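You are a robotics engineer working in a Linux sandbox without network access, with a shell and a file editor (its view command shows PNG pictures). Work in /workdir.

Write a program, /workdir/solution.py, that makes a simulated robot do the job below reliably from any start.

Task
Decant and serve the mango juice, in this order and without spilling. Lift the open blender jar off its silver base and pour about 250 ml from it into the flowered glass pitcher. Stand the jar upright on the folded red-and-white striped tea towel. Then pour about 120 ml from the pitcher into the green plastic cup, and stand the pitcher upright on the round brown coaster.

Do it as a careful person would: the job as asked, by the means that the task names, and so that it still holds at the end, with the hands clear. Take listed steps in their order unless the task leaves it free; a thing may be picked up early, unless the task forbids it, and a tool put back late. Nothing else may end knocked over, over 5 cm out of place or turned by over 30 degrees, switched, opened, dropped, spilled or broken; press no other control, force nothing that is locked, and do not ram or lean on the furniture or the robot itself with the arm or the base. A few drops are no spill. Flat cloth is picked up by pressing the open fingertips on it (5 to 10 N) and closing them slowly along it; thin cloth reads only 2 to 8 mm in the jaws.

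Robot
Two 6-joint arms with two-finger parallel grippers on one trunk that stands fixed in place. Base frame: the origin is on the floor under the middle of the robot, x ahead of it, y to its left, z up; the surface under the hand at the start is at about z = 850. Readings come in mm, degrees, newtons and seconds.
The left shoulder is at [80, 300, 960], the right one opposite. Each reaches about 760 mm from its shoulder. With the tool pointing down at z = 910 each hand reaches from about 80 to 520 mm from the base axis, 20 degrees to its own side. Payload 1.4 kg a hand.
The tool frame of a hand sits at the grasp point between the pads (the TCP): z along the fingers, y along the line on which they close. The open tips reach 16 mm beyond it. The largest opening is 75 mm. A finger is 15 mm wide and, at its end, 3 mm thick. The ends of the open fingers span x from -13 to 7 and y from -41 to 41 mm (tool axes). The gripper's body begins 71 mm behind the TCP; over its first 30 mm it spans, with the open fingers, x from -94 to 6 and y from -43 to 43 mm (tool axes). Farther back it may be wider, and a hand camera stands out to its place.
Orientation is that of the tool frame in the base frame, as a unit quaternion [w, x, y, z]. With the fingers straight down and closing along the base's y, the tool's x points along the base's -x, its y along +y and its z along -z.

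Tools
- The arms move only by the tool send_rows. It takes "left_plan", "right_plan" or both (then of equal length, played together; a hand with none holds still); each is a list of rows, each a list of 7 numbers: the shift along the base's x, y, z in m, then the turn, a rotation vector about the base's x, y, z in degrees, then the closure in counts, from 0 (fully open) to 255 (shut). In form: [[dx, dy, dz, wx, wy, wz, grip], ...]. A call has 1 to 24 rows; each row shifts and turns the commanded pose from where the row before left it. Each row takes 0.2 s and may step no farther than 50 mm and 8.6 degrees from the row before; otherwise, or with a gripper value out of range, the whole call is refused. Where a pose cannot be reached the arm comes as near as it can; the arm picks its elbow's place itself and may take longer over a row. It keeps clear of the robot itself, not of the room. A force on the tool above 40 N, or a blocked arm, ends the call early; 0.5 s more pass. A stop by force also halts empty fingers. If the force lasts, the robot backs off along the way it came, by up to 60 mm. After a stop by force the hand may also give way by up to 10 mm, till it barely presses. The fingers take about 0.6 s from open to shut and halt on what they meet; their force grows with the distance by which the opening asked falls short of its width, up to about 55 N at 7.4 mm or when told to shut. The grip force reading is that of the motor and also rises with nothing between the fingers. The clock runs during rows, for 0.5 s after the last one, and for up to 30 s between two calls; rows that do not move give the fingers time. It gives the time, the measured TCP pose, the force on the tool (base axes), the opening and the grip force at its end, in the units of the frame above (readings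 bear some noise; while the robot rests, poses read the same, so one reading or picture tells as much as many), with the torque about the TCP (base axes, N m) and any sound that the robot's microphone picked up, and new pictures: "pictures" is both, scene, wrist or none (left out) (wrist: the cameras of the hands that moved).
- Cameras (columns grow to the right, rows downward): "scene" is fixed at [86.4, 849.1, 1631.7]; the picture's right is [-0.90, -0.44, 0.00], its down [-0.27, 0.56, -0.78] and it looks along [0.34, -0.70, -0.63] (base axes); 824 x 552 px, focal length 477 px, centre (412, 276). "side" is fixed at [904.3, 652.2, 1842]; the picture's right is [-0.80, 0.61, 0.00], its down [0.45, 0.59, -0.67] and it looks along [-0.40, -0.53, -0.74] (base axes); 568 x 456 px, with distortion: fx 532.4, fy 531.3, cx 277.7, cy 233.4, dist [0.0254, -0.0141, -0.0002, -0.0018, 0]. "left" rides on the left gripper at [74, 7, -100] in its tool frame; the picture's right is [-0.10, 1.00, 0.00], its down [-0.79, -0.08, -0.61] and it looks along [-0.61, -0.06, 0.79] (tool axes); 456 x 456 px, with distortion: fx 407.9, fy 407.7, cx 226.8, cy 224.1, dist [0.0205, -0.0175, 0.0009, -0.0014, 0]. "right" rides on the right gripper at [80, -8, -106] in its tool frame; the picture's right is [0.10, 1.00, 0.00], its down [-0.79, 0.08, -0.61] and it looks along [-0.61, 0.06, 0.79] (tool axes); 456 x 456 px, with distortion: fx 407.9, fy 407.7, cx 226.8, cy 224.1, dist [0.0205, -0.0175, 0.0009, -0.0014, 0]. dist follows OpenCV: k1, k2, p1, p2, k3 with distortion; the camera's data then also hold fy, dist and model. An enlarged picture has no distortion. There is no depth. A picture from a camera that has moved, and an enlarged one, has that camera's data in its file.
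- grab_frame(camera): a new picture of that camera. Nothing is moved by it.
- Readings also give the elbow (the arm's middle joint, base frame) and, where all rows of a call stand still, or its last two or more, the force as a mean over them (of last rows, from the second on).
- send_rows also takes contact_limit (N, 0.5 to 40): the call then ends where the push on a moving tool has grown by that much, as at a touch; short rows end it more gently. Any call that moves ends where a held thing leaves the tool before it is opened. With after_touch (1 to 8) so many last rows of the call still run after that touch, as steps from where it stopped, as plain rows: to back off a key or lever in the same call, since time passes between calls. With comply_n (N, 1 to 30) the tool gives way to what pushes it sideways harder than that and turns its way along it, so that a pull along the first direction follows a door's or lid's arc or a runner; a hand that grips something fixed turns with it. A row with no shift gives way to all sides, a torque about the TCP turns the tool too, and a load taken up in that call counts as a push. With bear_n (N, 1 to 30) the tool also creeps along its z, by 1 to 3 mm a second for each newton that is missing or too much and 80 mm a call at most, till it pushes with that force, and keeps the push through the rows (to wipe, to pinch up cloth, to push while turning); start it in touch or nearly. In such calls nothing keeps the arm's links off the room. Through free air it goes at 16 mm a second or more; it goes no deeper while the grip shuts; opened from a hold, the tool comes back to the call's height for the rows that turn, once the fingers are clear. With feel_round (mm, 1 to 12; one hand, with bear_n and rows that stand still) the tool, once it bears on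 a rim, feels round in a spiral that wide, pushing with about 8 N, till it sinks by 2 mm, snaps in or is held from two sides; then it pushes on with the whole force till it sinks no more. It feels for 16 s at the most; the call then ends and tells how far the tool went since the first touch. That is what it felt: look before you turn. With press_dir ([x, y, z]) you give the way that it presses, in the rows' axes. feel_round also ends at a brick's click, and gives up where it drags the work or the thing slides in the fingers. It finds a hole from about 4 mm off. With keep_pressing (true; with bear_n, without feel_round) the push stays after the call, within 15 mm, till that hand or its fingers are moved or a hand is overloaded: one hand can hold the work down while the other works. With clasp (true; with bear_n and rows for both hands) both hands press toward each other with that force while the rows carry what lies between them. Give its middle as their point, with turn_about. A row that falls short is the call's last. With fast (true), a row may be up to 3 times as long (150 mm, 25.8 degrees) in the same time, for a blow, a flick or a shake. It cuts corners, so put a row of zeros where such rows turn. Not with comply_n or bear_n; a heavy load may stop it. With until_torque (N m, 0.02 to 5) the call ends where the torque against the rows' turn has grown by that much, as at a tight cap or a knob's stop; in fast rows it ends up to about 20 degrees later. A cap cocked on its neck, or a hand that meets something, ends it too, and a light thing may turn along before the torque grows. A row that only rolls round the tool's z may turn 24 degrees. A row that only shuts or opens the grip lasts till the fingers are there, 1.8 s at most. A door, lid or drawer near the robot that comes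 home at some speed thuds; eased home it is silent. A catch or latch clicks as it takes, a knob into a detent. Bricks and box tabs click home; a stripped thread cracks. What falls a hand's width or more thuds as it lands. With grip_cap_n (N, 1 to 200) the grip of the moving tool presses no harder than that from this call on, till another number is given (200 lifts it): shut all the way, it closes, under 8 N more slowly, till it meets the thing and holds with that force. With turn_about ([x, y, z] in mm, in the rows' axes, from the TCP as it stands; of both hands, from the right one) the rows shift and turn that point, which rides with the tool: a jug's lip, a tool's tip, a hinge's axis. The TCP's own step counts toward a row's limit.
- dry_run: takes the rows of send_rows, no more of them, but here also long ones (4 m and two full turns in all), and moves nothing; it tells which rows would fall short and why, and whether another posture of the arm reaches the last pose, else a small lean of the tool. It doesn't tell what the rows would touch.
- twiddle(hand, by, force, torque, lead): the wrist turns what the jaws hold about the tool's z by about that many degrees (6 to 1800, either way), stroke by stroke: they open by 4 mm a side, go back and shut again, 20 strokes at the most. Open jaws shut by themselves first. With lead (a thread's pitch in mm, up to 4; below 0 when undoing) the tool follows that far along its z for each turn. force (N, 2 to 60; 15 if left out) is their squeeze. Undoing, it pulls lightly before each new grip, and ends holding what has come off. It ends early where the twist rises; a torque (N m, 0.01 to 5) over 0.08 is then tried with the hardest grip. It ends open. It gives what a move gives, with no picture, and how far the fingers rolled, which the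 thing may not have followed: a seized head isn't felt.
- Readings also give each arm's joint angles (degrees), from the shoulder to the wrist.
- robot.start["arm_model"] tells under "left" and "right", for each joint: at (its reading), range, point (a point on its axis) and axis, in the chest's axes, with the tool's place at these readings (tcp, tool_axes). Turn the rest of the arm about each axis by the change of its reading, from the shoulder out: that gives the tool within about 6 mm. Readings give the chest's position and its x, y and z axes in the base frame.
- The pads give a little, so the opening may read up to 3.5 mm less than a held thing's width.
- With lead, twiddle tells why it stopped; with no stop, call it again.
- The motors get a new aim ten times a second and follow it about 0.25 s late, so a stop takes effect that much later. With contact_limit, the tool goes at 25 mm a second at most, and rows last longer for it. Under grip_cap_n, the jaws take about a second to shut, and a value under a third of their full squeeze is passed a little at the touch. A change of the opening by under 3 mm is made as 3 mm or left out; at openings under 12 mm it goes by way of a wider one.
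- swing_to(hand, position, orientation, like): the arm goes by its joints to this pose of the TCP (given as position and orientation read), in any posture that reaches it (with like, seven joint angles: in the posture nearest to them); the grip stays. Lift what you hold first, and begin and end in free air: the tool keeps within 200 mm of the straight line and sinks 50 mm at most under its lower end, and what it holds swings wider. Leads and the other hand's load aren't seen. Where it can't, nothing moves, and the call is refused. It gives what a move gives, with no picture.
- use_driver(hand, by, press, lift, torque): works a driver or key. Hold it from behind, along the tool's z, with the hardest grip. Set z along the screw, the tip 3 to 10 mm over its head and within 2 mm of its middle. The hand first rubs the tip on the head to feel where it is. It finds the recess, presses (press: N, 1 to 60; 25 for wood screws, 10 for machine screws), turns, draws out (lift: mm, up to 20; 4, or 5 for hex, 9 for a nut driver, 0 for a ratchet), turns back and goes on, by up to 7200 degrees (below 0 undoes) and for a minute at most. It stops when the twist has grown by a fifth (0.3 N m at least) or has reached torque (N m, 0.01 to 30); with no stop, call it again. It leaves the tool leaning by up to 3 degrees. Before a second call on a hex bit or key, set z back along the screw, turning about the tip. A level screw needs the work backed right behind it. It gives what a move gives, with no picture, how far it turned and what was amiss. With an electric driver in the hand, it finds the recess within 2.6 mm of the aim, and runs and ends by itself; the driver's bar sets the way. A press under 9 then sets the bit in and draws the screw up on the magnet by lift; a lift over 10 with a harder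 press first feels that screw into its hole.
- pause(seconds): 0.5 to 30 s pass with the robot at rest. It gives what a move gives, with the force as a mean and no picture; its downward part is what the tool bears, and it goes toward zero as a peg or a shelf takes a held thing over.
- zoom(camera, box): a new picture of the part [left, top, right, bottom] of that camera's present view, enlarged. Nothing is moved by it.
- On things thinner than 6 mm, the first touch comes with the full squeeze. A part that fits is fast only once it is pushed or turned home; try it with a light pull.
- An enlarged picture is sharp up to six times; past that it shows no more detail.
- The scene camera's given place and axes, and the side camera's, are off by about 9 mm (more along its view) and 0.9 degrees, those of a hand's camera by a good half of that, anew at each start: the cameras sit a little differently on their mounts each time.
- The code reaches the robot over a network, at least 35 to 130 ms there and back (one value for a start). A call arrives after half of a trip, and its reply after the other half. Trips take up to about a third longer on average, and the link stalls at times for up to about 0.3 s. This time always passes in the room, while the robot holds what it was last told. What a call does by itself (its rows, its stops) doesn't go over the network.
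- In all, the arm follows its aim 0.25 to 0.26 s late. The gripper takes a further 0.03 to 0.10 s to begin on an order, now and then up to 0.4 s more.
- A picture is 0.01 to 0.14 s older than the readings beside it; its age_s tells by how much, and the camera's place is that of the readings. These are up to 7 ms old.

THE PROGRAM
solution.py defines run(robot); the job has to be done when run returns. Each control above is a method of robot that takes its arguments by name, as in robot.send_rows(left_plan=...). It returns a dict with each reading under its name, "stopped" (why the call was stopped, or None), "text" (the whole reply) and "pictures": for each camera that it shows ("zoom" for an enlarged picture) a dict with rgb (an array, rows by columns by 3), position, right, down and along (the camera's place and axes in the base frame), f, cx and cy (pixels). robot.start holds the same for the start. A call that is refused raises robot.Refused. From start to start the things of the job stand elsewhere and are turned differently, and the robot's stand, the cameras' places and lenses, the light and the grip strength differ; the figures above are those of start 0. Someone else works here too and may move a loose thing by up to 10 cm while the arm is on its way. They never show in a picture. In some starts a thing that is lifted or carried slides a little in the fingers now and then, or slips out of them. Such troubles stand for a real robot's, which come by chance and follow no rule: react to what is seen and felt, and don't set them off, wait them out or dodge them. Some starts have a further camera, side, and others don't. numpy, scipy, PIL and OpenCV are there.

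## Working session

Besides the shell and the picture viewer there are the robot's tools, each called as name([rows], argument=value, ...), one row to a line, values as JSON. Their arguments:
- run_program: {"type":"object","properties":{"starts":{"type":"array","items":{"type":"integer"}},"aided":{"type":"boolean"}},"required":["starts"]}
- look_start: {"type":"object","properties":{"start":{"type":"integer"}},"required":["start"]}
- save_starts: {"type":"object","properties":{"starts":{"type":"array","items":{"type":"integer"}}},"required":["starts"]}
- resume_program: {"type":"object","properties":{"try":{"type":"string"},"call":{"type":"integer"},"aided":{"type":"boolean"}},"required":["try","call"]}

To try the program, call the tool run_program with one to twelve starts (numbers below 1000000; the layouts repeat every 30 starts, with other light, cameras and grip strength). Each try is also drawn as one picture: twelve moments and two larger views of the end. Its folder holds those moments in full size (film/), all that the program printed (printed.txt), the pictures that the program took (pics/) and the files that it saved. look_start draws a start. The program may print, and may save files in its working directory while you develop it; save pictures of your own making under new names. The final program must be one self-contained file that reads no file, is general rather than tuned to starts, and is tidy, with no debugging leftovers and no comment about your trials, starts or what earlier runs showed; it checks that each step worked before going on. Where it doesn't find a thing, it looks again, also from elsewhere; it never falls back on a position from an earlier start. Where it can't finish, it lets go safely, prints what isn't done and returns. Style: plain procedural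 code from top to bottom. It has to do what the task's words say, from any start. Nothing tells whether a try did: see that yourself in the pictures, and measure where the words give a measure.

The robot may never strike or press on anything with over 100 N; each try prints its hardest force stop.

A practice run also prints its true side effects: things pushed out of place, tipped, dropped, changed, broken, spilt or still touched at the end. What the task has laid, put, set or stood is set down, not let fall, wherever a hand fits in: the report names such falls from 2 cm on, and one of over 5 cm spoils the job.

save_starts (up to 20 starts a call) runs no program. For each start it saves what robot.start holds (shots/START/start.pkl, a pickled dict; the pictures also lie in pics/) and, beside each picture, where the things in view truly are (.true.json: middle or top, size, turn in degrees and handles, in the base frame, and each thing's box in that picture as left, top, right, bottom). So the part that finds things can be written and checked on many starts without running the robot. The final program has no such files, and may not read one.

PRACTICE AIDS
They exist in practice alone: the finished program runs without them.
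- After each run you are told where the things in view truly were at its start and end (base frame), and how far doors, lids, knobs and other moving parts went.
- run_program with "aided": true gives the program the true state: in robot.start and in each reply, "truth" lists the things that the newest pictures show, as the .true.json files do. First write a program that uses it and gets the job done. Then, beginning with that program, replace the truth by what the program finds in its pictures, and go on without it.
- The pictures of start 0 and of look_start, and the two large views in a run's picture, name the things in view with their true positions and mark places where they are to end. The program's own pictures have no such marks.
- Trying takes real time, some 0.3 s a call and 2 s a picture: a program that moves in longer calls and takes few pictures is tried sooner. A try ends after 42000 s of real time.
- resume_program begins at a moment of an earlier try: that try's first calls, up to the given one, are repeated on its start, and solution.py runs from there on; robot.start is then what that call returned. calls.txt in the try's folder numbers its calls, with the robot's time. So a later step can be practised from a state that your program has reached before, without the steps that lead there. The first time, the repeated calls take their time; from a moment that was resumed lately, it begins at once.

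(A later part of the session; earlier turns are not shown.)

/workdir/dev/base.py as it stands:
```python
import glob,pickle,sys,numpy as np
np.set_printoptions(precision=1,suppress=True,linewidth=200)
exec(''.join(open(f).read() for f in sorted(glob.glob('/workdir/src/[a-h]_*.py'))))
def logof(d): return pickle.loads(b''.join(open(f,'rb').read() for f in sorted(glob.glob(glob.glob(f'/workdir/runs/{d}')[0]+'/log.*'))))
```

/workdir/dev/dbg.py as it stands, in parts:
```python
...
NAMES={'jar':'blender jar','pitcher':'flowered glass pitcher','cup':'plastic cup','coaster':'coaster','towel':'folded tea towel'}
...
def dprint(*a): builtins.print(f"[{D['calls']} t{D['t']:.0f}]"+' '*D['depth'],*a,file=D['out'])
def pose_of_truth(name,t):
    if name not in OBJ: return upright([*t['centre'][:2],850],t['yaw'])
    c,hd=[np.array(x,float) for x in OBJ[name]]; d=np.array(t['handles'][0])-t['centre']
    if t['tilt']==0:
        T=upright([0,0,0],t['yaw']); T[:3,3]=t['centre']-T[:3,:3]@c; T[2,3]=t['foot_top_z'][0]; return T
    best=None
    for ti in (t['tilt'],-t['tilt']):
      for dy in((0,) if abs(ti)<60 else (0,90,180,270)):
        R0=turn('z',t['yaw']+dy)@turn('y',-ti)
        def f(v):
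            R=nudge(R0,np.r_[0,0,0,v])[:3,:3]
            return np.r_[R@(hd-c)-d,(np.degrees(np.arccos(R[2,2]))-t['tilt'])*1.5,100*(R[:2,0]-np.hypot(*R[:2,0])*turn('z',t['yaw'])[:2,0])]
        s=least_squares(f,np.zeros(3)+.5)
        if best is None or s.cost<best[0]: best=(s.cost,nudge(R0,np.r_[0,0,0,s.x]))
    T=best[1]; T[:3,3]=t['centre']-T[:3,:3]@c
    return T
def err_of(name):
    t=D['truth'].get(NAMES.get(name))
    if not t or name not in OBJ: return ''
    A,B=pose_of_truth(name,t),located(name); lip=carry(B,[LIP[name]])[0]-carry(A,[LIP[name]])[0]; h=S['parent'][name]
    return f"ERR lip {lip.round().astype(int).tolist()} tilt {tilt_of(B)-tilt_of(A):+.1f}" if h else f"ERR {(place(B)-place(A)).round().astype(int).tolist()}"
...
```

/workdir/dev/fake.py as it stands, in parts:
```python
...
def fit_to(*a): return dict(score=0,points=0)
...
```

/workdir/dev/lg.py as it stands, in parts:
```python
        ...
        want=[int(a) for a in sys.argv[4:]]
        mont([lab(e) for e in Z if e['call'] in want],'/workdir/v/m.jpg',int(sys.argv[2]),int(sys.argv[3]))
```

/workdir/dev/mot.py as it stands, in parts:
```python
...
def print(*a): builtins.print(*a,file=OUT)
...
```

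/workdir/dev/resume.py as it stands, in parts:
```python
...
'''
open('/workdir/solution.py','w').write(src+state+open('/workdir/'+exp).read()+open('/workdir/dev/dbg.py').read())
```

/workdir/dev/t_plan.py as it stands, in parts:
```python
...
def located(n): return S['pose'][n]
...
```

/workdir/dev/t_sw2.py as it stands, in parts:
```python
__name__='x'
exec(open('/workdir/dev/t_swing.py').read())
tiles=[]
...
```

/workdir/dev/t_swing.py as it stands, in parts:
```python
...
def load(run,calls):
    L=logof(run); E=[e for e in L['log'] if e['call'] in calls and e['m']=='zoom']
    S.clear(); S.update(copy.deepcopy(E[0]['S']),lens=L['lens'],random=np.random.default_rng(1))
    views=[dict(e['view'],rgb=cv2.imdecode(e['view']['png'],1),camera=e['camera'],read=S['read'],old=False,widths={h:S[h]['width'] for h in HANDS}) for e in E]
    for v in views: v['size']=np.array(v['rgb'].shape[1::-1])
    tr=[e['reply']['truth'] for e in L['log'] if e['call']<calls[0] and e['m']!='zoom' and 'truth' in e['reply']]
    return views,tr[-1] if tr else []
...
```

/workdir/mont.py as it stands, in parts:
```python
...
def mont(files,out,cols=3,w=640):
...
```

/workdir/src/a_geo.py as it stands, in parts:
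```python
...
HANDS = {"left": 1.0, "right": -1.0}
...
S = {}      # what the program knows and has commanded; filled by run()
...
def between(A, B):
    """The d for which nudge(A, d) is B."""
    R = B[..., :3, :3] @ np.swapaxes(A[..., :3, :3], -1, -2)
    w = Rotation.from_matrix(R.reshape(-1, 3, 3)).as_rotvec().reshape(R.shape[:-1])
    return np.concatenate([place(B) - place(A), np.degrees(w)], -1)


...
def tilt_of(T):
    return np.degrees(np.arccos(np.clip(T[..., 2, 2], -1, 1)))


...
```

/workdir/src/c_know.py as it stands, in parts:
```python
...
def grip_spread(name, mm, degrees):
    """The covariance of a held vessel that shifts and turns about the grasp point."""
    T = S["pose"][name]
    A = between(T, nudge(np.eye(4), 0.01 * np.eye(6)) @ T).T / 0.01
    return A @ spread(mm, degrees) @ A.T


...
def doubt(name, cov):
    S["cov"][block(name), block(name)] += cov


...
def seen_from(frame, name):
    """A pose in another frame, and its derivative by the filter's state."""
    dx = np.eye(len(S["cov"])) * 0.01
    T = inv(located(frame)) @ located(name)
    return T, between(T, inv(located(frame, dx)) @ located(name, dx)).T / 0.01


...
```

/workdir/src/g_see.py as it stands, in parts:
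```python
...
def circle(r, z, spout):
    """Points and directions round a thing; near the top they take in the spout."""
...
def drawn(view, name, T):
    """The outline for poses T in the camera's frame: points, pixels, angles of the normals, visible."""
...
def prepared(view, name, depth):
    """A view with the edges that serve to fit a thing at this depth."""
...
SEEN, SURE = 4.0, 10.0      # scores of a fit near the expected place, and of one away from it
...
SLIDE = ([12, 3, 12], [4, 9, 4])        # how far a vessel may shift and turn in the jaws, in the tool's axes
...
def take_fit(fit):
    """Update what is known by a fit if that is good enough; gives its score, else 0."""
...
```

run_program(starts=[49,47,51,54], aided=true)

```text
start 49: the program ran to its end; ended at 521 s after 385 calls; force stops 0; side effects: none; picture: runs/038_start49/film.png
truly, at the start (base frame, mm): blender jar middle [777.0, 220.0, 1116.0], turned 123.0 degrees; flowered glass pitcher middle [555.0, 178.0, 958.0], turned 19.0 degrees; folded tea towel middle [473.0, 483.0, 858.0], turned 160.0 degrees; plastic cup middle [429.0, 16.0, 900.0], turned 91.0 degrees; coaster middle [376.0, 210.0, 853.0], turned -90.0 degrees; drinking glass middle [625.0, -250.0, 912.0], turned -70.0 degrees; drinking glass middle [640.0, -370.0, 912.0], turned -50.0 degrees; drinking glass middle [635.0, -130.0, 912.0], turned -90.0 degrees; blender speed dial middle [695.0, 200.0, 936.0], turned to 0.0 degrees (shut 0.0, open 120.0); mango middle [718.0, 448.0, 883.0], turned -28.0 degrees; right counter cupboard door middle [364.0, -343.0, 485.0], turned to 0.0 degrees (shut 0.0, open 108.0); blender base middle [790.0, 200.0, 931.0], turned -90.0 degrees; mango middle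 [750.0, 527.0, 884.0], turned -20.0 degrees; green tray middle [781.0, 514.0, 864.0], turned -115.0 degrees
truly, at the end (base frame, mm): blender jar middle [464.0, 505.0, 983.0], turned 121.0 degrees; flowered glass pitcher middle [388.0, 218.0, 964.0], turned 44.0 degrees; folded tea towel middle [475.0, 484.0, 858.0], turned 160.0 degrees; plastic cup middle [429.0, 16.0, 900.0], turned 91.0 degrees; coaster middle [376.0, 210.0, 853.0], turned -90.0 degrees; blender rotor middle [477.0, 484.0, 907.0], turned to -1.3 degrees (shut 0.0, open 360.0)
truly, parts that move: blender speed dial turns from 0 (shut) to 120 (open) degrees: 0 at the start, 0 to 0 on the way, 0 at the end; right counter cupboard door turns from 0 (shut) to 108 (open) degrees: 0 at the start, 0 to 0 on the way, 0 at the end; pulse button slides from 0 (shut) to 3 (open) mm: -0 at the start, -0 to -0 on the way, -0 at the end; blender rotor turns from 0 (shut) to 360 (open) degrees: -1.3 at the start, -1.3 to -1.3 on the way, -1.3 at the end; drive coupling turns from 0 (shut) to 360 (open) degrees: -0 at the start, -0 to -0 on the way, -0 at the end; safety pin slides from 0 (shut) to 5 (open) mm: -0 at the start, -0 to -0 on the way, -0 at the end
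The pitcher got about 250 ml, and the jar stands on the towel.
The cup got about 142 ml, and the pitcher stands on the coaster.

start 47: the program ran to its end; ended at 572 s after 381 calls; force stops 0; side effects: none; picture: runs/038_start47/film.png
truly, at the start (base frame, mm): blender jar middle [777.0, 170.0, 1116.0], turned 123.0 degrees; flowered glass pitcher middle [681.0, -36.0, 958.0], turned -8.0 degrees; folded tea towel middle [459.0, 419.0, 858.0], turned -110.0 degrees; plastic cup middle [503.0, -139.0, 900.0], turned 142.0 degrees; coaster middle [420.0, 171.0, 853.0], turned 44.0 degrees; drinking glass middle [625.0, -300.0, 912.0], turned -70.0 degrees; drinking glass middle [635.0, -180.0, 912.0], turned -90.0 degrees; drinking glass middle [640.0, -420.0, 912.0], turned -50.0 degrees; blender speed dial middle [695.0, 150.0, 936.0], turned to 0.0 degrees (shut 0.0, open 120.0); mango middle [718.0, 398.0, 883.0], turned -28.0 degrees; mango middle [750.0, 477.0, 884.0], turned -20.0 degrees; right counter cupboard door middle [364.0, -393.0, 485.0], turned to 0.0 degrees (shut 0.0, open 108.0); blender base middle [790.0, 150.0, 931.0], turned -90.0 degrees; green tray middle [781.0, 464.0, 864.0], turned -115.0 degrees; spoon middle [390.0, 750.0, 859.0], turned -90.0 degrees
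truly, at the end (base frame, mm): blender jar middle [452.0, 442.0, 983.0], turned 119.0 degrees; flowered glass pitcher middle [429.0, 185.0, 964.0], turned 69.0 degrees; folded tea towel middle [462.0, 419.0, 858.0], turned -110.0 degrees; plastic cup middle [503.0, -139.0, 900.0], turned 142.0 degrees; coaster middle [420.0, 172.0, 853.0], turned 45.0 degrees; blender rotor middle [464.0, 421.0, 907.0], turned to -1.3 degrees (shut 0.0, open 360.0)
truly, parts that move: blender speed dial turns from 0 (shut) to 120 (open) degrees: 0 at the start, 0 to 0 on the way, 0 at the end; right counter cupboard door turns from 0 (shut) to 108 (open) degrees: 0 at the start, 0 to 0 on the way, 0 at the end; pulse button slides from 0 (shut) to 3 (open) mm: -0 at the start, -0 to -0 on the way, -0 at the end; drive coupling turns from 0 (shut) to 360 (open) degrees: -0 at the start, -0 to -0 on the way, -0 at the end; safety pin slides from 0 (shut) to 5 (open) mm: -0 at the start, -0 to -0 on the way, -0 at the end; blender rotor turns from 0 (shut) to 360 (open) degrees: -1.3 at the start, -1.3 to -1.3 on the way, -1.3 at the end
The pitcher got about 263 ml, and the jar stands on the towel.
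The cup got about 131 ml, and the pitcher stands on the coaster.

start 51: the program ran to its end; ended at 505 s after 336 calls; force stops 0; side effects: none; picture: runs/038_start51/film.png
truly, at the start (base frame, mm): blender jar middle [777.0, 170.0, 1116.0], turned 123.0 degrees; flowered glass pitcher middle [566.0, -5.0, 958.0], turned 82.0 degrees; folded tea towel middle [420.0, 300.0, 858.0], turned 158.0 degrees; plastic cup middle [416.0, -194.0, 900.0], turned 95.0 degrees; coaster middle [390.0, 63.0, 853.0], turned 89.0 degrees; drinking glass middle [625.0, -300.0, 912.0], turned -70.0 degrees; drinking glass middle [635.0, -180.0, 912.0], turned -90.0 degrees; drinking glass middle [640.0, -420.0, 912.0], turned -50.0 degrees; blender speed dial middle [695.0, 150.0, 936.0], turned to 0.0 degrees (shut 0.0, open 120.0); mango middle [718.0, 398.0, 883.0], turned -28.0 degrees; drinking glass middle [650.0, -550.0, 912.0], turned -30.0 degrees; mango middle [750.0, 477.0, 884.0], turned -20.0 degrees; top counter drawer middle [563.0, 640.0, 735.0], slid to 0.0 (shut 0.0, open 475.0); right counter cupboard door middle [364.0, -393.0, 485.0], turned to 0.0 degrees (shut 0.0, open 108.0); blender base middle [790.0, 150.0, 931.0], turned -90.0 degrees; green tray middle [781.0, 464.0, 864.0], turned -115.0 degrees
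truly, at the end (base frame, mm): blender jar middle [419.0, 321.0, 983.0], turned 96.0 degrees; flowered glass pitcher middle [399.0, 78.0, 964.0], turned 69.0 degrees; folded tea towel middle [423.0, 299.0, 858.0], turned 157.0 degrees; plastic cup middle [416.0, -194.0, 900.0], turned 95.0 degrees; coaster middle [390.0, 64.0, 853.0], turned 90.0 degrees; blender rotor middle [421.0, 297.0, 907.0], turned to -1.3 degrees (shut 0.0, open 360.0)
truly, parts that move: blender speed dial turns from 0 (shut) to 120 (open) degrees: 0 at the start, 0 to 0 on the way, 0 at the end; top counter drawer slides from 0 (shut) to 475 (open) mm: 0 at the start, 0 to 0 on the way, 0 at the end; right counter cupboard door turns from 0 (shut) to 108 (open) degrees: 0 at the start, 0 to 0 on the way, 0 at the end; pulse button slides from 0 (shut) to 3 (open) mm: -0 at the start, -0 to -0 on the way, -0 at the end; blender rotor turns from 0 (shut) to 360 (open) degrees: -1.3 at the start, -1.3 to -1.3 on the way, -1.3 at the end; safety pin slides from 0 (shut) to 5 (open) mm: -0 at the start, -0 to -0 on the way, -0 at the end; drive coupling turns from 0 (shut) to 360 (open) degrees: -0 at the start, -0 to -0 on the way, -0 at the end
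The pitcher got about 251 ml, and the jar stands on the towel.
The cup got about 118 ml, and the pitcher stands on the coaster.

start 54: the program ran to its end; ended at 623 s after 404 calls; force stops 0; side effects: none; picture: runs/038_start54/film.png
truly, at the start (base frame, mm): blender jar middle [777.0, 170.0, 1116.0], turned 123.0 degrees; flowered glass pitcher middle [570.0, 60.0, 958.0], turned 111.0 degrees; folded tea towel middle [414.0, 294.0, 858.0], turned 126.0 degrees; plastic cup middle [407.0, -191.0, 900.0], turned -23.0 degrees; coaster middle [392.0, 94.0, 853.0], turned 131.0 degrees; drinking glass middle [625.0, -300.0, 912.0], turned -70.0 degrees; drinking glass middle [635.0, -180.0, 912.0], turned -90.0 degrees; drinking glass middle [640.0, -420.0, 912.0], turned -50.0 degrees; pulse button middle [703.0, 170.0, 902.0], slid to -0.0 (shut 0.0, open 3.0); blender speed dial middle [695.0, 150.0, 936.0], turned to 0.0 degrees (shut 0.0, open 120.0); mango middle [718.0, 398.0, 883.0], turned -28.0 degrees; drinking glass middle [650.0, -550.0, 912.0], turned -30.0 degrees; mango middle [750.0, 477.0, 884.0], turned -20.0 degrees; top counter drawer middle [563.0, 640.0, 735.0], slid to 0.0 (shut 0.0, open 475.0); right counter cupboard door middle [364.0, -393.0, 485.0], turned to 0.0 degrees (shut 0.0, open 108.0); blender base middle [790.0, 150.0, 931.0], turned -90.0 degrees
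truly, at the end (base frame, mm): blender jar middle [411.0, 315.0, 983.0], turned 95.0 degrees; flowered glass pitcher middle [393.0, 104.0, 964.0], turned 102.0 degrees; folded tea towel middle [414.0, 293.0, 858.0], turned 126.0 degrees; plastic cup middle [407.0, -191.0, 900.0], turned -23.0 degrees; coaster middle [392.0, 94.0, 853.0], turned 130.0 degrees; blender rotor middle [413.0, 291.0, 907.0], turned to -1.3 degrees (shut 0.0, open 360.0); left counter cupboard door middle [364.0, 93.0, 485.0], turned to 0.0 degrees (shut 0.0, open 108.0)
truly, parts that move: pulse button slides from 0 (shut) to 3 (open) mm: -0 at the start, -0 to -0 on the way, -0 at the end; blender speed dial turns from 0 (shut) to 120 (open) degrees: 0 at the start, 0 to 0 on the way, 0 at the end; top counter drawer slides from 0 (shut) to 475 (open) mm: 0 at the start, 0 to 0 on the way, 0 at the end; right counter cupboard door turns from 0 (shut) to 108 (open) degrees: 0 at the start, 0 to 0 on the way, 0 at the end; drive coupling turns from 0 (shut) to 360 (open) degrees: 0 at the start, 0 to 0 on the way, 0 at the end; safety pin slides from 0 (shut) to 5 (open) mm: -0 at the start, -0 to -0 on the way, -0 at the end; blender rotor turns from 0 (shut) to 360 (open) degrees: -1.3 at the start, -1.3 to -1.3 on the way, -1.3 at the end; left counter cupboard door turns from 0 (shut) to 108 (open) degrees: 0 at the start, 0 to 0 on the way, 0 at the end
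The pitcher got about 250 ml, and the jar stands on the towel.
The cup got about 118 ml, and the pitcher stands on the coaster.
```

```bash
cd /workdir; export OMP_NUM_THREADS=1; ls -la runs/038_start49; for s in 49 47 51 54; do echo == $s; sed -n '/> pour pitcher/,/> stand pitcher/p' runs/038_start$s/out.txt | grep -v "see cup" | cut -c1-160;  grep -E "POURED pitcher|<|STOP|SOUND|unsettle|NO VIEW|cpu|put_aside|regain|shift_pitcher|seek" runs/038_start$s/out.txt | grep -v -E "find_again False|find_in_jaws False"; done; python dev/pulses.py 038_start49 038_start47 038_start51 038_start54 | cut -c1-200
```

```text
total 103596
drwxr-xr-x  4 agent agent     4096 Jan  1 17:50 .
drwxr-xr-x 88 agent agent     4096 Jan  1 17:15 ..
-rw-r--r--  1 agent agent     7237 Jan  1  1970 calls.txt
drwxr-xr-x  2 agent agent     4096 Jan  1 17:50 film
-rw-r--r--  1 agent agent  1324318 Jan  1  1970 film.png
-rw-r--r--  1 agent agent 30000000 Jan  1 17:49 log.00
-rw-r--r--  1 agent agent 30000000 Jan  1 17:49 log.01
-rw-r--r--  1 agent agent 30000000 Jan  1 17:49 log.02
-rw-r--r--  1 agent agent 14568333 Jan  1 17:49 log.03
-rw-r--r--  1 agent agent    10117 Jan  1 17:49 out.txt
drwxr-xr-x  2 agent agent    20480 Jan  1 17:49 pics
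-rw-r--r--  1 agent agent      128 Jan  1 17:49 printed.txt
-rw-r--r--  1 agent agent   105620 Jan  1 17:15 solution.py
== 49
[288 t388] > pour pitcher cup 120.0
[288 t388]  > approach left cup
[289 t391]  > watch_pour left cup 22.5
[295 t397]    see pitcher held le8 ri12 sc23 si15  d1/1.1  tilt 0.4 w11.8 slid [1, 1, 5] ERR lip [-5, -4, 1] tilt +0.4
[301 t405]    see pitcher held le8 ri0 sc26 si22  d3/1.0  tilt 47.3 w11.8 slid [0, 2, 4] ERR lip [-8, -4, -3] tilt +1.0
[308 t412]    see pitcher held le4 ri5 sc19 si13  d8/4.2  tilt 63.0 w11.7 slid [0, -2, 4] ERR lip [-7, -4, 5] tilt -2.9
[308 t412]  > tip left cup 22.5 40.0
[317 t427]    see pitcher held le2 ri5 sc15 si9  d5/2.2  tilt 67.9 w11.7 slid [0, 0, 5] ERR lip [-7, -4, 0] tilt -0.4
[320 t427]    level cup right L46.6 c0.41 lo3 el69 V108
[320 t427]    level cup scene L44.6 c0.47 lo3 el60 V102
[320 t427]    POURED cup model 101 -> 104  sd 6 left 147
[320 t427]    LATE 3.2 reserve 54 go True
[320 t427]  > tip left cup 22.5 -37.7
[329 t443]    see pitcher held le5 ri5 sc17 si13  d4/2.4  tilt 63.4 w11.7 slid [0, -2, 4] ERR lip [-6, -3, 5] tilt -2.7
[331 t443]    level cup right L43.5 c0.42 lo3 el69 V99
[331 t443]    level cup scene L42.5 c0.76 lo3 el60 V96
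[331 t443]    POURED cup model 104 -> 97  sd 6 left 153
[331 t443]    LATE 3.2 reserve 14 go True
[331 t443]  > tip left cup 22.5 8.8
[340 t459]    see pitcher held le5 ri0 sc17 si15  d4/1.6  tilt 67.5 w11.7 slid [0, -3, 6] ERR lip [-3, 2, 10] tilt -3.6
[343 t459]    level cup right L58.1 c0.61 lo3 el69 V142
[343 t459]    level cup scene L59.1 c0.81 lo3 el60 V144
[343 t459]    POURED cup model 97 -> 142  sd 6 left 109
[343 t459]    LATE 0.6 reserve -27 go True
[345 t469]  > check_hold left
[349 t469]     see pitcher held le7 sc23 si19 ri12  d7/4.8  tilt 0.1 w11.7 slid [1, 1, 4] ERR lip [-4, -5, 0] tilt +0.1
[349 t469] > stand pitcher coaster
[54 t93]  > shift_pitcher
[182 t257]    POURED pitcher model 174 -> 164  sd 10 left 166
[194 t272]    POURED pitcher model 240 -> 250  sd 10 left 79
[385 t521] cpu 124 real 2074 pics 205 {'jar': 79, 'pitcher': 109, 'cup': 142}
== 47
[308 t459] > pour pitcher cup 120.0
[308 t459]  > approach left cup
[309 t462]  > watch_pour left cup 45.0
[315 t470]    see pitcher held le3 ri12 sc20 si21  d4/1.1  tilt 3.9 w16.0 slid [6, 0, 1] ERR lip [0, 3, 0] tilt -0.2
[316 t477]  GRIP left 14.8 54.7
[322 t480]    see pitcher held le10 ri0 sc18 si17  d23/4.8 BIG tilt 41.9 w14.8 slid [6, -3, 1] ERR lip [1, 2, 2] tilt +0.0
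[327 t486]    see pitcher held le9 ri8 sc28 si13  d12/4.8 BIG tilt 61.1 w14.8 slid [6, -8, 1] ERR lip [-3, 0, 7] tilt -4.2
[327 t486]  > tip left cup 45.0 40.0
[336 t502]    see pitcher held le2 ri1 sc18 si12  d3/1.2  tilt 62.7 w14.8 slid [6, -10, 1] ERR lip [0, 1, 11] tilt -5.4
[338 t502]    level cup right L55.3 c0.49 lo3 el68 V133
[338 t502]    level cup scene L55.8 c0.47 lo3 el65 V135
[338 t502]    POURED cup model 16 -> 131  sd 7 left 131
[338 t502]    LATE -1.5 reserve -34 go True
[340 t512]  > check_hold left
[344 t512]     see pitcher held le-2 sc11 si16 ri10  d31/10.7 BIG tilt 6.4 w15.2 slid [7, 1, 0] ERR lip [1, 3, -1] tilt +0.5
[344 t512] > stand pitcher coaster
[55 t96]  > shift_pitcher
[193 t301]    POURED pitcher model 145 -> 152  sd 10 left 166
[205 t317]    POURED pitcher model 223 -> 221  sd 9 left 97
[217 t334]    POURED pitcher model 262 -> 263  sd 9 left 55
[381 t572] cpu 117 real 2042 pics 199 {'jar': 55, 'pitcher': 131, 'cup': 131}
== 51
[240 t357] > pour pitcher cup 120.0
[240 t357]  > approach left cup
[241 t361]  > watch_pour left cup 67.5
[247 t368]    see pitcher held le7 ri18 sc21 si15  d1/0.4  tilt 4.3 w16.0 slid [6, 2, 1] ERR lip [1, 3, 0] tilt +0.4
[248 t375]  GRIP left 14.8 51.8
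[253 t377]    see pitcher held le7 ri2 sc25 si2  d19/6.8 BIG tilt 41.9 w14.8 slid [9, -4, -1] ERR lip [1, 0, -1] tilt -0.4
[258 t382]    see pitcher held le7 ri2 sc15 si2  d5/1.7  tilt 65.4 w14.8 slid [8, -5, -2] ERR lip [1, -3, 0] tilt -1.4
[258 t382]  > tip left cup 67.5 40.0
[267 t397]    see pitcher held le8 ri2 sc14 si2  d7/0.9  tilt 64.8 w14.8 slid [8, -4, -2] ERR lip [-5, -5, -7] tilt -0.2
[270 t397]    level cup right L31.4 c0.30 lo3 el67 V67
[270 t397]    level cup scene L32.2 c0.50 lo28 el53 V69
[270 t397]    level cup side L32.6 c0.34 lo3 el61 V70
[270 t397]    POURED cup model 58 -> 69  sd 4 left 183
[270 t397]    LATE 3.0 reserve 25 go True
[270 t397]  > tip left cup 67.5 26.4
[279 t413]    see pitcher held le3 ri2 sc14 si-3  d5/0.4  tilt 65.5 w14.8 slid [8, -5, -3] ERR lip [-6, -7, -10] tilt -0.5
[282 t413]    level cup right L40.7 c0.46 lo3 el67 V91
[282 t413]    level cup scene L40.1 c0.59 lo28 el53 V90
[282 t413]    level cup side L40.7 c0.54 lo3 el61 V91
[282 t413]    POURED cup model 87 -> 90  sd 4 left 161
[282 t413]    LATE 2.8 reserve -5 go True
[282 t413]  > tip left cup 67.5 23.9
[291 t429]  > find_in_jaws pitcher 17.5
[291 t429]    see pitcher held le3 ri-1 sc15 si-15  d2/0.9  tilt 65.8 w14.8 slid [8, -5, -3] ERR lip [-5, -6, -7] tilt -1.3
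[294 t429]    level cup right L50.7 c0.63 lo3 el67 V119
[294 t429]    level cup scene L50.0 c0.55 lo28 el53 V117
[294 t429]    level cup side L50.5 c0.68 lo3 el61 V119
[294 t429]    POURED cup model 103 -> 118  sd 4 left 134
[294 t429]    LATE 2.1 reserve -22 go True
[296 t448]  > check_hold left
[300 t448]     see pitcher held le7 sc16 si17 ri15  d24/8.9 BIG tilt 6.8 w14.9 slid [6, 3, -7] ERR lip [6, -1, -3] tilt -0.3
[300 t448] > stand pitcher coaster
[128 t206]    POURED pitcher model 161 -> 165  sd 10 left 158
[140 t222]    POURED pitcher model 234 -> 233  sd 8 left 90
[152 t238]    POURED pitcher model 253 -> 251  sd 9 left 72
[336 t504] cpu 121 real 2139 pics 191 {'jar': 72, 'pitcher': 134, 'cup': 118}
== 54
[232 t356] > pour pitcher cup 120.0
[232 t356]  > approach left cup
[236 t360]     see pitcher held sc19 si12 le6  d17/3.9 BIG tilt 8.1 w15.9 slid [8, -2, 3] ERR lip [-6, 8, -1] tilt +2.2
[237 t364]  > watch_pour left cup 105.0
[242 t369]    see pitcher held le6 ri1 sc24 si16  d13/3.3 BIG tilt 6.5 w16.0 slid [6, -1, 0] ERR lip [3, 9, 0] tilt -0.4
[244 t378]  GRIP left 15.2 53.9
[251 t381]    see pitcher held le4 ri-2 sc25 si18  d13/3.8 BIG tilt 43.6 w15.2 slid [6, -5, -2] ERR lip [7, 7, -1] tilt +0.6
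[257 t387]    see pitcher held le5 ri-3 sc16 si2  d2/11.1 BIG tilt 66.6 w15.3 slid [7, -4, 9] ERR lip [-7, 5, 2] tilt -0.3
[262 t412]  GRIP left 15.8 54.4
[262 t412]  > check_hold left
[266 t412]     see pitcher held le-1 sc25 si20 ri7  d23/7.8 BIG tilt 6.2 w15.8 slid [7, 2, 5] ERR lip [0, 6, 0] tilt +0.3
[266 t412] < pour False
[266 t412] > pour pitcher cup 120.0
[267 t418]  > approach left cup
[272 t425]     see pitcher held sc23 si-4 le6  d7/4.6  tilt 6.2 w15.7 slid [7, 2, 0] ERR lip [7, 8, -1] tilt +0.2
[273 t430]  > watch_pour left cup 37.5
[279 t438]    see pitcher held le6 ri16 sc23 si13  d2/2.5  tilt 7.3 w15.7 slid [7, 3, -2] ERR lip [9, 8, -4] tilt +0.2
[280 t445]  GRIP left 14.5 54.1
[287 t449]    see pitcher held le8 ri6 sc19 si3  d19/6.3 BIG tilt 40.9 w14.5 slid [7, -3, -3] ERR lip [4, 14, -2] tilt -0.3
[288 t455]  > check_hold left
[292 t455]     see pitcher held le4 sc23 si12 ri18  d18/5.9 BIG tilt 8.1 w14.9 slid [9, 2, -2] ERR lip [8, 11, -1] tilt +0.0
[292 t455] < pour False
[292 t455] > pour pitcher cup 120.0
[294 t464]  > approach left cup
[295 t465]  > watch_pour left cup 37.5
[301 t472]    see pitcher held le6 ri7 sc20 si16  d3/1.9  tilt 9.9 w14.9 slid [10, 2, -1] ERR lip [11, 13, -1] tilt +0.8
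[302 t479]  GRIP left 13.8 53.9
[308 t482]    see pitcher held le6 ri0 sc21 si5  d18/5.9 BIG tilt 42.5 w13.8 slid [11, -3, -3] ERR lip [9, 11, 1] tilt -0.2
[313 t487]    see pitcher held le4 ri2 sc20 si11  d3/0.3  tilt 66.5 w13.8 slid [11, -3, -4] ERR lip [8, 8, -1] tilt +0.4
[313 t487]  > tip left cup 37.5 40.0
[322 t503]    see pitcher held le4 ri3 sc21 si12  d3/0.6  tilt 63.5 w13.8 slid [11, -3, -4] ERR lip [9, 9, 1] tilt -0.6
[325 t503]    level cup right L41.9 c0.15 lo3 el66 V95
[325 t503]    level cup scene L19.8 c0.26 lo6 el60 V38
[325 t503]    level cup side L51.9 c0.10 lo35 el50 V123
[325 t503]    POURED cup model 28 -> 28 UNSHOWN sd 34 left 222
[325 t503]    LATE 3.4 reserve 40 go True
[325 t503]  > tip left cup 37.5 52.0
[334 t520]    see pitcher held le3 ri3 sc25 si15  d0/0.2  tilt 65.6 w13.8 slid [11, -3, -4] ERR lip [8, 11, 0] tilt +0.3
[337 t520]    level cup right L34.2 c0.39 lo3 el66 V74
[337 t520]    level cup scene L33.7 c0.55 lo6 el60 V73
[337 t520]    level cup side L68.8 c0.10 lo35 el50 V175
[337 t520]    POURED cup model 86 -> 73  sd 5 left 177
[337 t520]    LATE 4.0 reserve 6 go True
[337 t520]  > tip left cup 37.5 37.4
[346 t536]    see pitcher held le4 ri3 sc23 si15  d1/0.2  tilt 67.0 w13.8 slid [11, -3, -4] ERR lip [8, 10, 1] tilt -0.1
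[349 t536]    level cup right L45.4 c0.61 lo3 el66 V104
[349 t536]    level cup scene L45.3 c0.68 lo6 el60 V104
[349 t536]    level cup side L45.6 c0.33 lo35 el50 V105
[349 t536]    POURED cup model 104 -> 104  sd 4 left 146
[349 t536]    LATE 4.0 reserve 2 go True
[349 t536]  > tip left cup 37.5 12.5
[358 t553]    see pitcher held le4 ri3 sc24 si14  d0/0.1  tilt 67.4 w13.8 slid [11, -3, -4] ERR lip [9, 10, 0] tilt +0.5
[361 t553]    level cup right L50.9 c0.67 lo3 el66 V120
[361 t553]    level cup scene L50.5 c0.72 lo6 el60 V119
[361 t553]    level cup side L50.8 c0.42 lo35 el50 V120
[361 t553]    POURED cup model 112 -> 118  sd 4 left 132
[361 t553]    LATE 3.6 reserve -0 go True
[363 t562]  > check_hold left
[367 t562]     see pitcher held le5 sc19 si9 ri5  d15/4.5 BIG tilt 10.7 w13.7 slid [11, 1, -3] ERR lip [10, 12, -2] tilt +0.7
[367 t562] > stand pitcher coaster
[133 t219]    POURED pitcher model 148 -> 186  sd 10 left 123
[144 t235]    POURED pitcher model 262 -> 250  sd 10 left 59
[266 t412] < pour False
[292 t455] < pour False
[404 t623] cpu 128 real 2316 pics 223 {'jar': 59, 'pitcher': 132, 'cup': 118}
038_start49 [('scene', '73.1', '0.50'), ('side', '71.8', '0.65'), ('left', '73.8', '0.46')]
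  173 jar pre 71.2->71.7 [71] top 80.3->80.5 [80] after 80.4 [80] t 3.2 real [34, 107, 78, 96, 4] [('ri', 19.4), ('si', 17.0)]
  185 jar pre 73.9->74.5 [74] top 82.9->83.4 [83] after 83.4 [83] t 3.2 real [26, 85, 77, 95, 4] [('ri', 25.9)]
  311 pitcher pre 81.0->81.4 [84] top 89.6->90.6 [93] after 90.6 [93] t 3.4 real [38, 85, 54, 70, 3] [('ri', 46.6), ('sc', 44.6)]
  323 pitcher pre 81.8->81.8 [82] top 90.9->91.1 [92] after 91.0 [92] t 3.6 real [25, 64, 35, 45, 4] [('ri', 43.5), ('sc', 42.5)]
  334 pitcher pre 83.7->84.5 [87] top 91.9->92.9 [96] after 93.0 [96] t 3.4 real [35, 70, 40, 48, 4] [('ri', 58.1), ('sc', 59.1)]
038_start47 [('scene', '71.3', '0.47'), ('side', '71.0', '0.65'), ('left', '72.4', '0.57')]
  184 jar pre 71.6->72.0 [71] top 80.8->80.4 [79] after 80.3 [79] t 3.3 real [34, 107, 84, 98, 5] [('ri', 18.5), ('si', 16.3)]
  196 jar pre 73.6->74.2 [74] top 82.7->82.5 [82] after 82.5 [82] t 3.3 real [24, 91, 79, 105, 6] [('ri', 23.3), ('si', 21.9)]
  208 jar pre 74.3->74.3 [74] top 83.9->84.1 [84] after 84.1 [84] t 3.5 real [19, 70, 73, 84, 4] [('ri', 27.0), ('si', 23.6)]
  330 pitcher pre 80.5->80.0 [84] top 90.1->89.9 [94] after 89.9 [94] t 3.7 real [39, 101, 64, 72, 3] [('ri', 55.3), ('sc', 55.8)]
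038_start51 [('scene', '74.3', '0.74'), ('side', '73.0', '0.53'), ('left', '71.9', '0.53')]
  119 jar pre 71.4->72.1 [72] top 80.3->80.4 [80] after 80.4 [80] t 3.2 real [36, 103, 79, 82, 3] [('ri', 18.8), ('si', 19.0)]
  131 jar pre 73.7->74.4 [74] top 82.5->82.8 [82] after 82.7 [82] t 3.3 real [23, 85, 72, 107, 3] [('ri', 24.1), ('si', 24.0)]
  143 jar pre 74.3->74.8 [74] top 83.4->83.7 [83] after 83.7 [83] t 3.2 real [19, 57, 66, 83, 3] [('ri', 25.5), ('si', 25.3)]
  261 pitcher pre 81.0->80.2 [81] top 90.7->89.7 [91] after 89.7 [91] t 3.5 real [25, 77, 57, 66, 3] [('sc', 32.2), ('si', 32.6)]
  273 pitcher pre 82.8->81.7 [82] top 93.0->91.7 [92] after 91.7 [92] t 3.5 real [20, 67, 46, 55, 3] [('ri', 40.7), ('sc', 40.1), ('si', 40.7)]
  285 pitcher pre 83.6->82.2 [83] top 94.1->92.9 [93] after 92.9 [93] t 3.7 real [23, 73, 42, 50, 3] [('ri', 50.7), ('sc', 50.0), ('si', 50.5)]
038_start54 [('scene', '71.3', '0.41'), ('side', '71.2', '0.43'), ('left', '70.6', '0.61')]
  125 jar pre 71.9->72.1 [72] top 81.3->80.9 [81] after 80.9 [81] t 3.2 real [32, 111, 77, 89, 5] [('ri', 20.8), ('sc', 20.3)]
  136 jar pre 73.2->73.7 [75] top 82.3->82.9 [84] after 83.0 [84] t 3.3 real [23, 74, 76, 98, 11] [('ri', 25.7), ('sc', 21.6)]
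  316 pitcher pre 81.0->80.4 [80] top 90.6->90.0 [89] after 90.0 [89] t 3.9 real [31, 86, 48, 66, 3] []
  328 pitcher pre 82.6->81.8 [82] top 92.4->91.6 [92] after 91.6 [91] t 3.8 real [32, 84, 42, 54, 3] [('ri', 34.2), ('sc', 33.7)]
  340 pitcher pre 84.7->84.2 [84] top 94.2->93.3 [93] after 93.3 [93] t 3.6 real [32, 75, 41, 56, 3] [('ri', 45.4), ('sc', 45.3), ('si', 45.6)]
  352 pitcher pre 85.0->84.2 [84] top 94.7->93.7 [93] after 93.7 [93] t 3.9 real [28, 69, 36, 46, 3] [('ri', 50.9), ('sc', 50.5), ('si', 50.8)]
```

```bash
cd /workdir && export OMP_NUM_THREADS=1; cat > dev/held.py <<'EOF'
"held.py RUN firstcall lastcall : redo one look at a held vessel, fit by fit, against the truth"
__name__='x'; exec(open('/workdir/dev/t_swing.py').read())
from scipy.optimize import least_squares
src=open('/workdir/dev/dbg.py').read(); exec(src[src.index('OBJ='):src.index('D={')]); exec(src[src.index('def pose_of_truth'):src.index('def err_of')])
sys.path.insert(0,'/workdir'); from mont import mont
def truth_at(L,call,name):
    t=[t for e in L['log'] if e['call']<=call for t in e['reply'].get('truth') or [] if t['name']==NAMES[name]]
    return pose_of_truth(name,t[-1])
if sys.argv[0].endswith('held.py'):
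  tiles=[]; A=sys.argv[1:]
  while A:
    run,a,b=A[0],int(A[1]),int(A[2]); A=A[3:]
    views,_=load(run,range(a,b+1)); h=[h for h in HANDS if S[h]['holds']][0]; name=S[h]['holds']; TT=truth_at(logof(run),b,name)
    def err(): B=located(name); return f"tilt {tilt_of(B)-tilt_of(TT):+.1f} d {between(TT,B)}"
    print(run,a,'prior',err(),'sd',np.sqrt(np.diag((lambda H:H@S['cov']@H.T)(seen_from(None,name)[1]))))
    for v in views:
        fit=fit_to(v,name,name); more=grip_spread(name,*SLIDE); other=fit_to(v,name,name,more)
        im=cv2.resize(v['rgb'][...,::-1].copy(),None,fx=2,fy=2,interpolation=cv2.INTER_CUBIC); T=seen_from(v['camera']+' camera',name)[0]
        for p in prepared(v,name,T[2,3])['edges'][0]: im[int(p[1]*2):int(p[1]*2)+2,int(p[0]*2):int(p[0]*2)+2]=(0,160,0)
        _,px,_,seen=drawn(v,name,T)
        for p in px[seen][::2]: cv2.circle(im,(p*2).astype(int).tolist(),3,(255,0,0),-1)
        use=fit
        if (fit['share']<0.8 or fit['score']<SURE) and other['score']>max(fit['score']+3,SEEN if v['camera']==h else SURE): doubt(name,more); use=other
        for p in use.get('pixels',[])[::2]: cv2.circle(im,(p*2).astype(int).tolist(),3,(0,0,255),-1)
        take_fit(use); s=f"{v['camera']} {fit['score']:.0f}/{other['score']:.0f} sh{use['share']:.2f} n{use['points']} {'WIDE' if use is other else ''}"
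        print('   ',s,err()); cv2.putText(im,s,(5,42),0,1.2,(0,0,255),3); tiles.append(im)
  mont(tiles,'/workdir/v/m.jpg',4,500)
EOF
python dev/held.py 038_start49 305 308 038_start47 324 327 038_start54 254 257
```

```text
038_start49 305 prior tilt +1.2 d [-4.2 -4.   0.1  0.3 -1.2 -0.2] sd [2.7 3.  4.1 0.9 1.  0.9]
    left 4/6 sh0.80 n65  tilt +0.7 d [-4.1 -3.4 -0.4  0.1 -0.7 -0.1]
    right 7/7 sh0.74 n103  tilt +0.4 d [-4.3 -4.3  1.5 -0.1 -0.5 -0.2]
    scene 16/19 sh0.74 n243  tilt +0.1 d [-5.3 -6.1  0.6 -0.2 -0.2 -0.8]
    side 7/16 sh0.80 n156 WIDE tilt -2.3 d [-5.5 -7.5 -3.8 -1.7  1.8 -0.7]
038_start47 324 prior tilt +0.5 d [-2.7  1.   2.3  0.7 -0.1 -0.1] sd [2.5 2.9 3.5 0.8 0.8 0.8]
    left 9/9 sh0.91 n69  tilt +0.5 d [-3.1  1.3  2.6  0.7  0.1 -0.2]
    right 9/10 sh0.77 n123  tilt +0.3 d [-3.   0.4  2.3  0.5  0.1 -0.3]
    scene 24/28 sh0.80 n257  tilt +0.3 d [-2.7  2.6  0.3  0.6  0.1 -0. ]
    side 6/11 sh0.77 n170 WIDE tilt -4.1 d [-5.2 -1.1 -8.5 -3.5  2.3  0.5]
038_start54 254 prior tilt +0.4 d [ 2.8  7.6  0.8  0.5 -0.4  0.1] sd [2.3 2.7 2.2 0.8 0.8 0.7]
    left 0/4 sh0.70 n92  tilt +0.4 d [ 2.8  7.6  0.8  0.5 -0.4  0.1]
    right 6/8 sh0.58 n159  tilt -0.4 d [ 3.8  6.  -0.3 -0.2 -0.7  0.2]
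    scene 18/19 sh0.71 n245  tilt -0.3 d [ 4.5  7.   0.1 -0.1 -0.8  0.2]
    side 8/9 sh0.63 n193  tilt -0.4 d [ 4.5  7.  -0.3 -0.3 -0.8  0.1]
```

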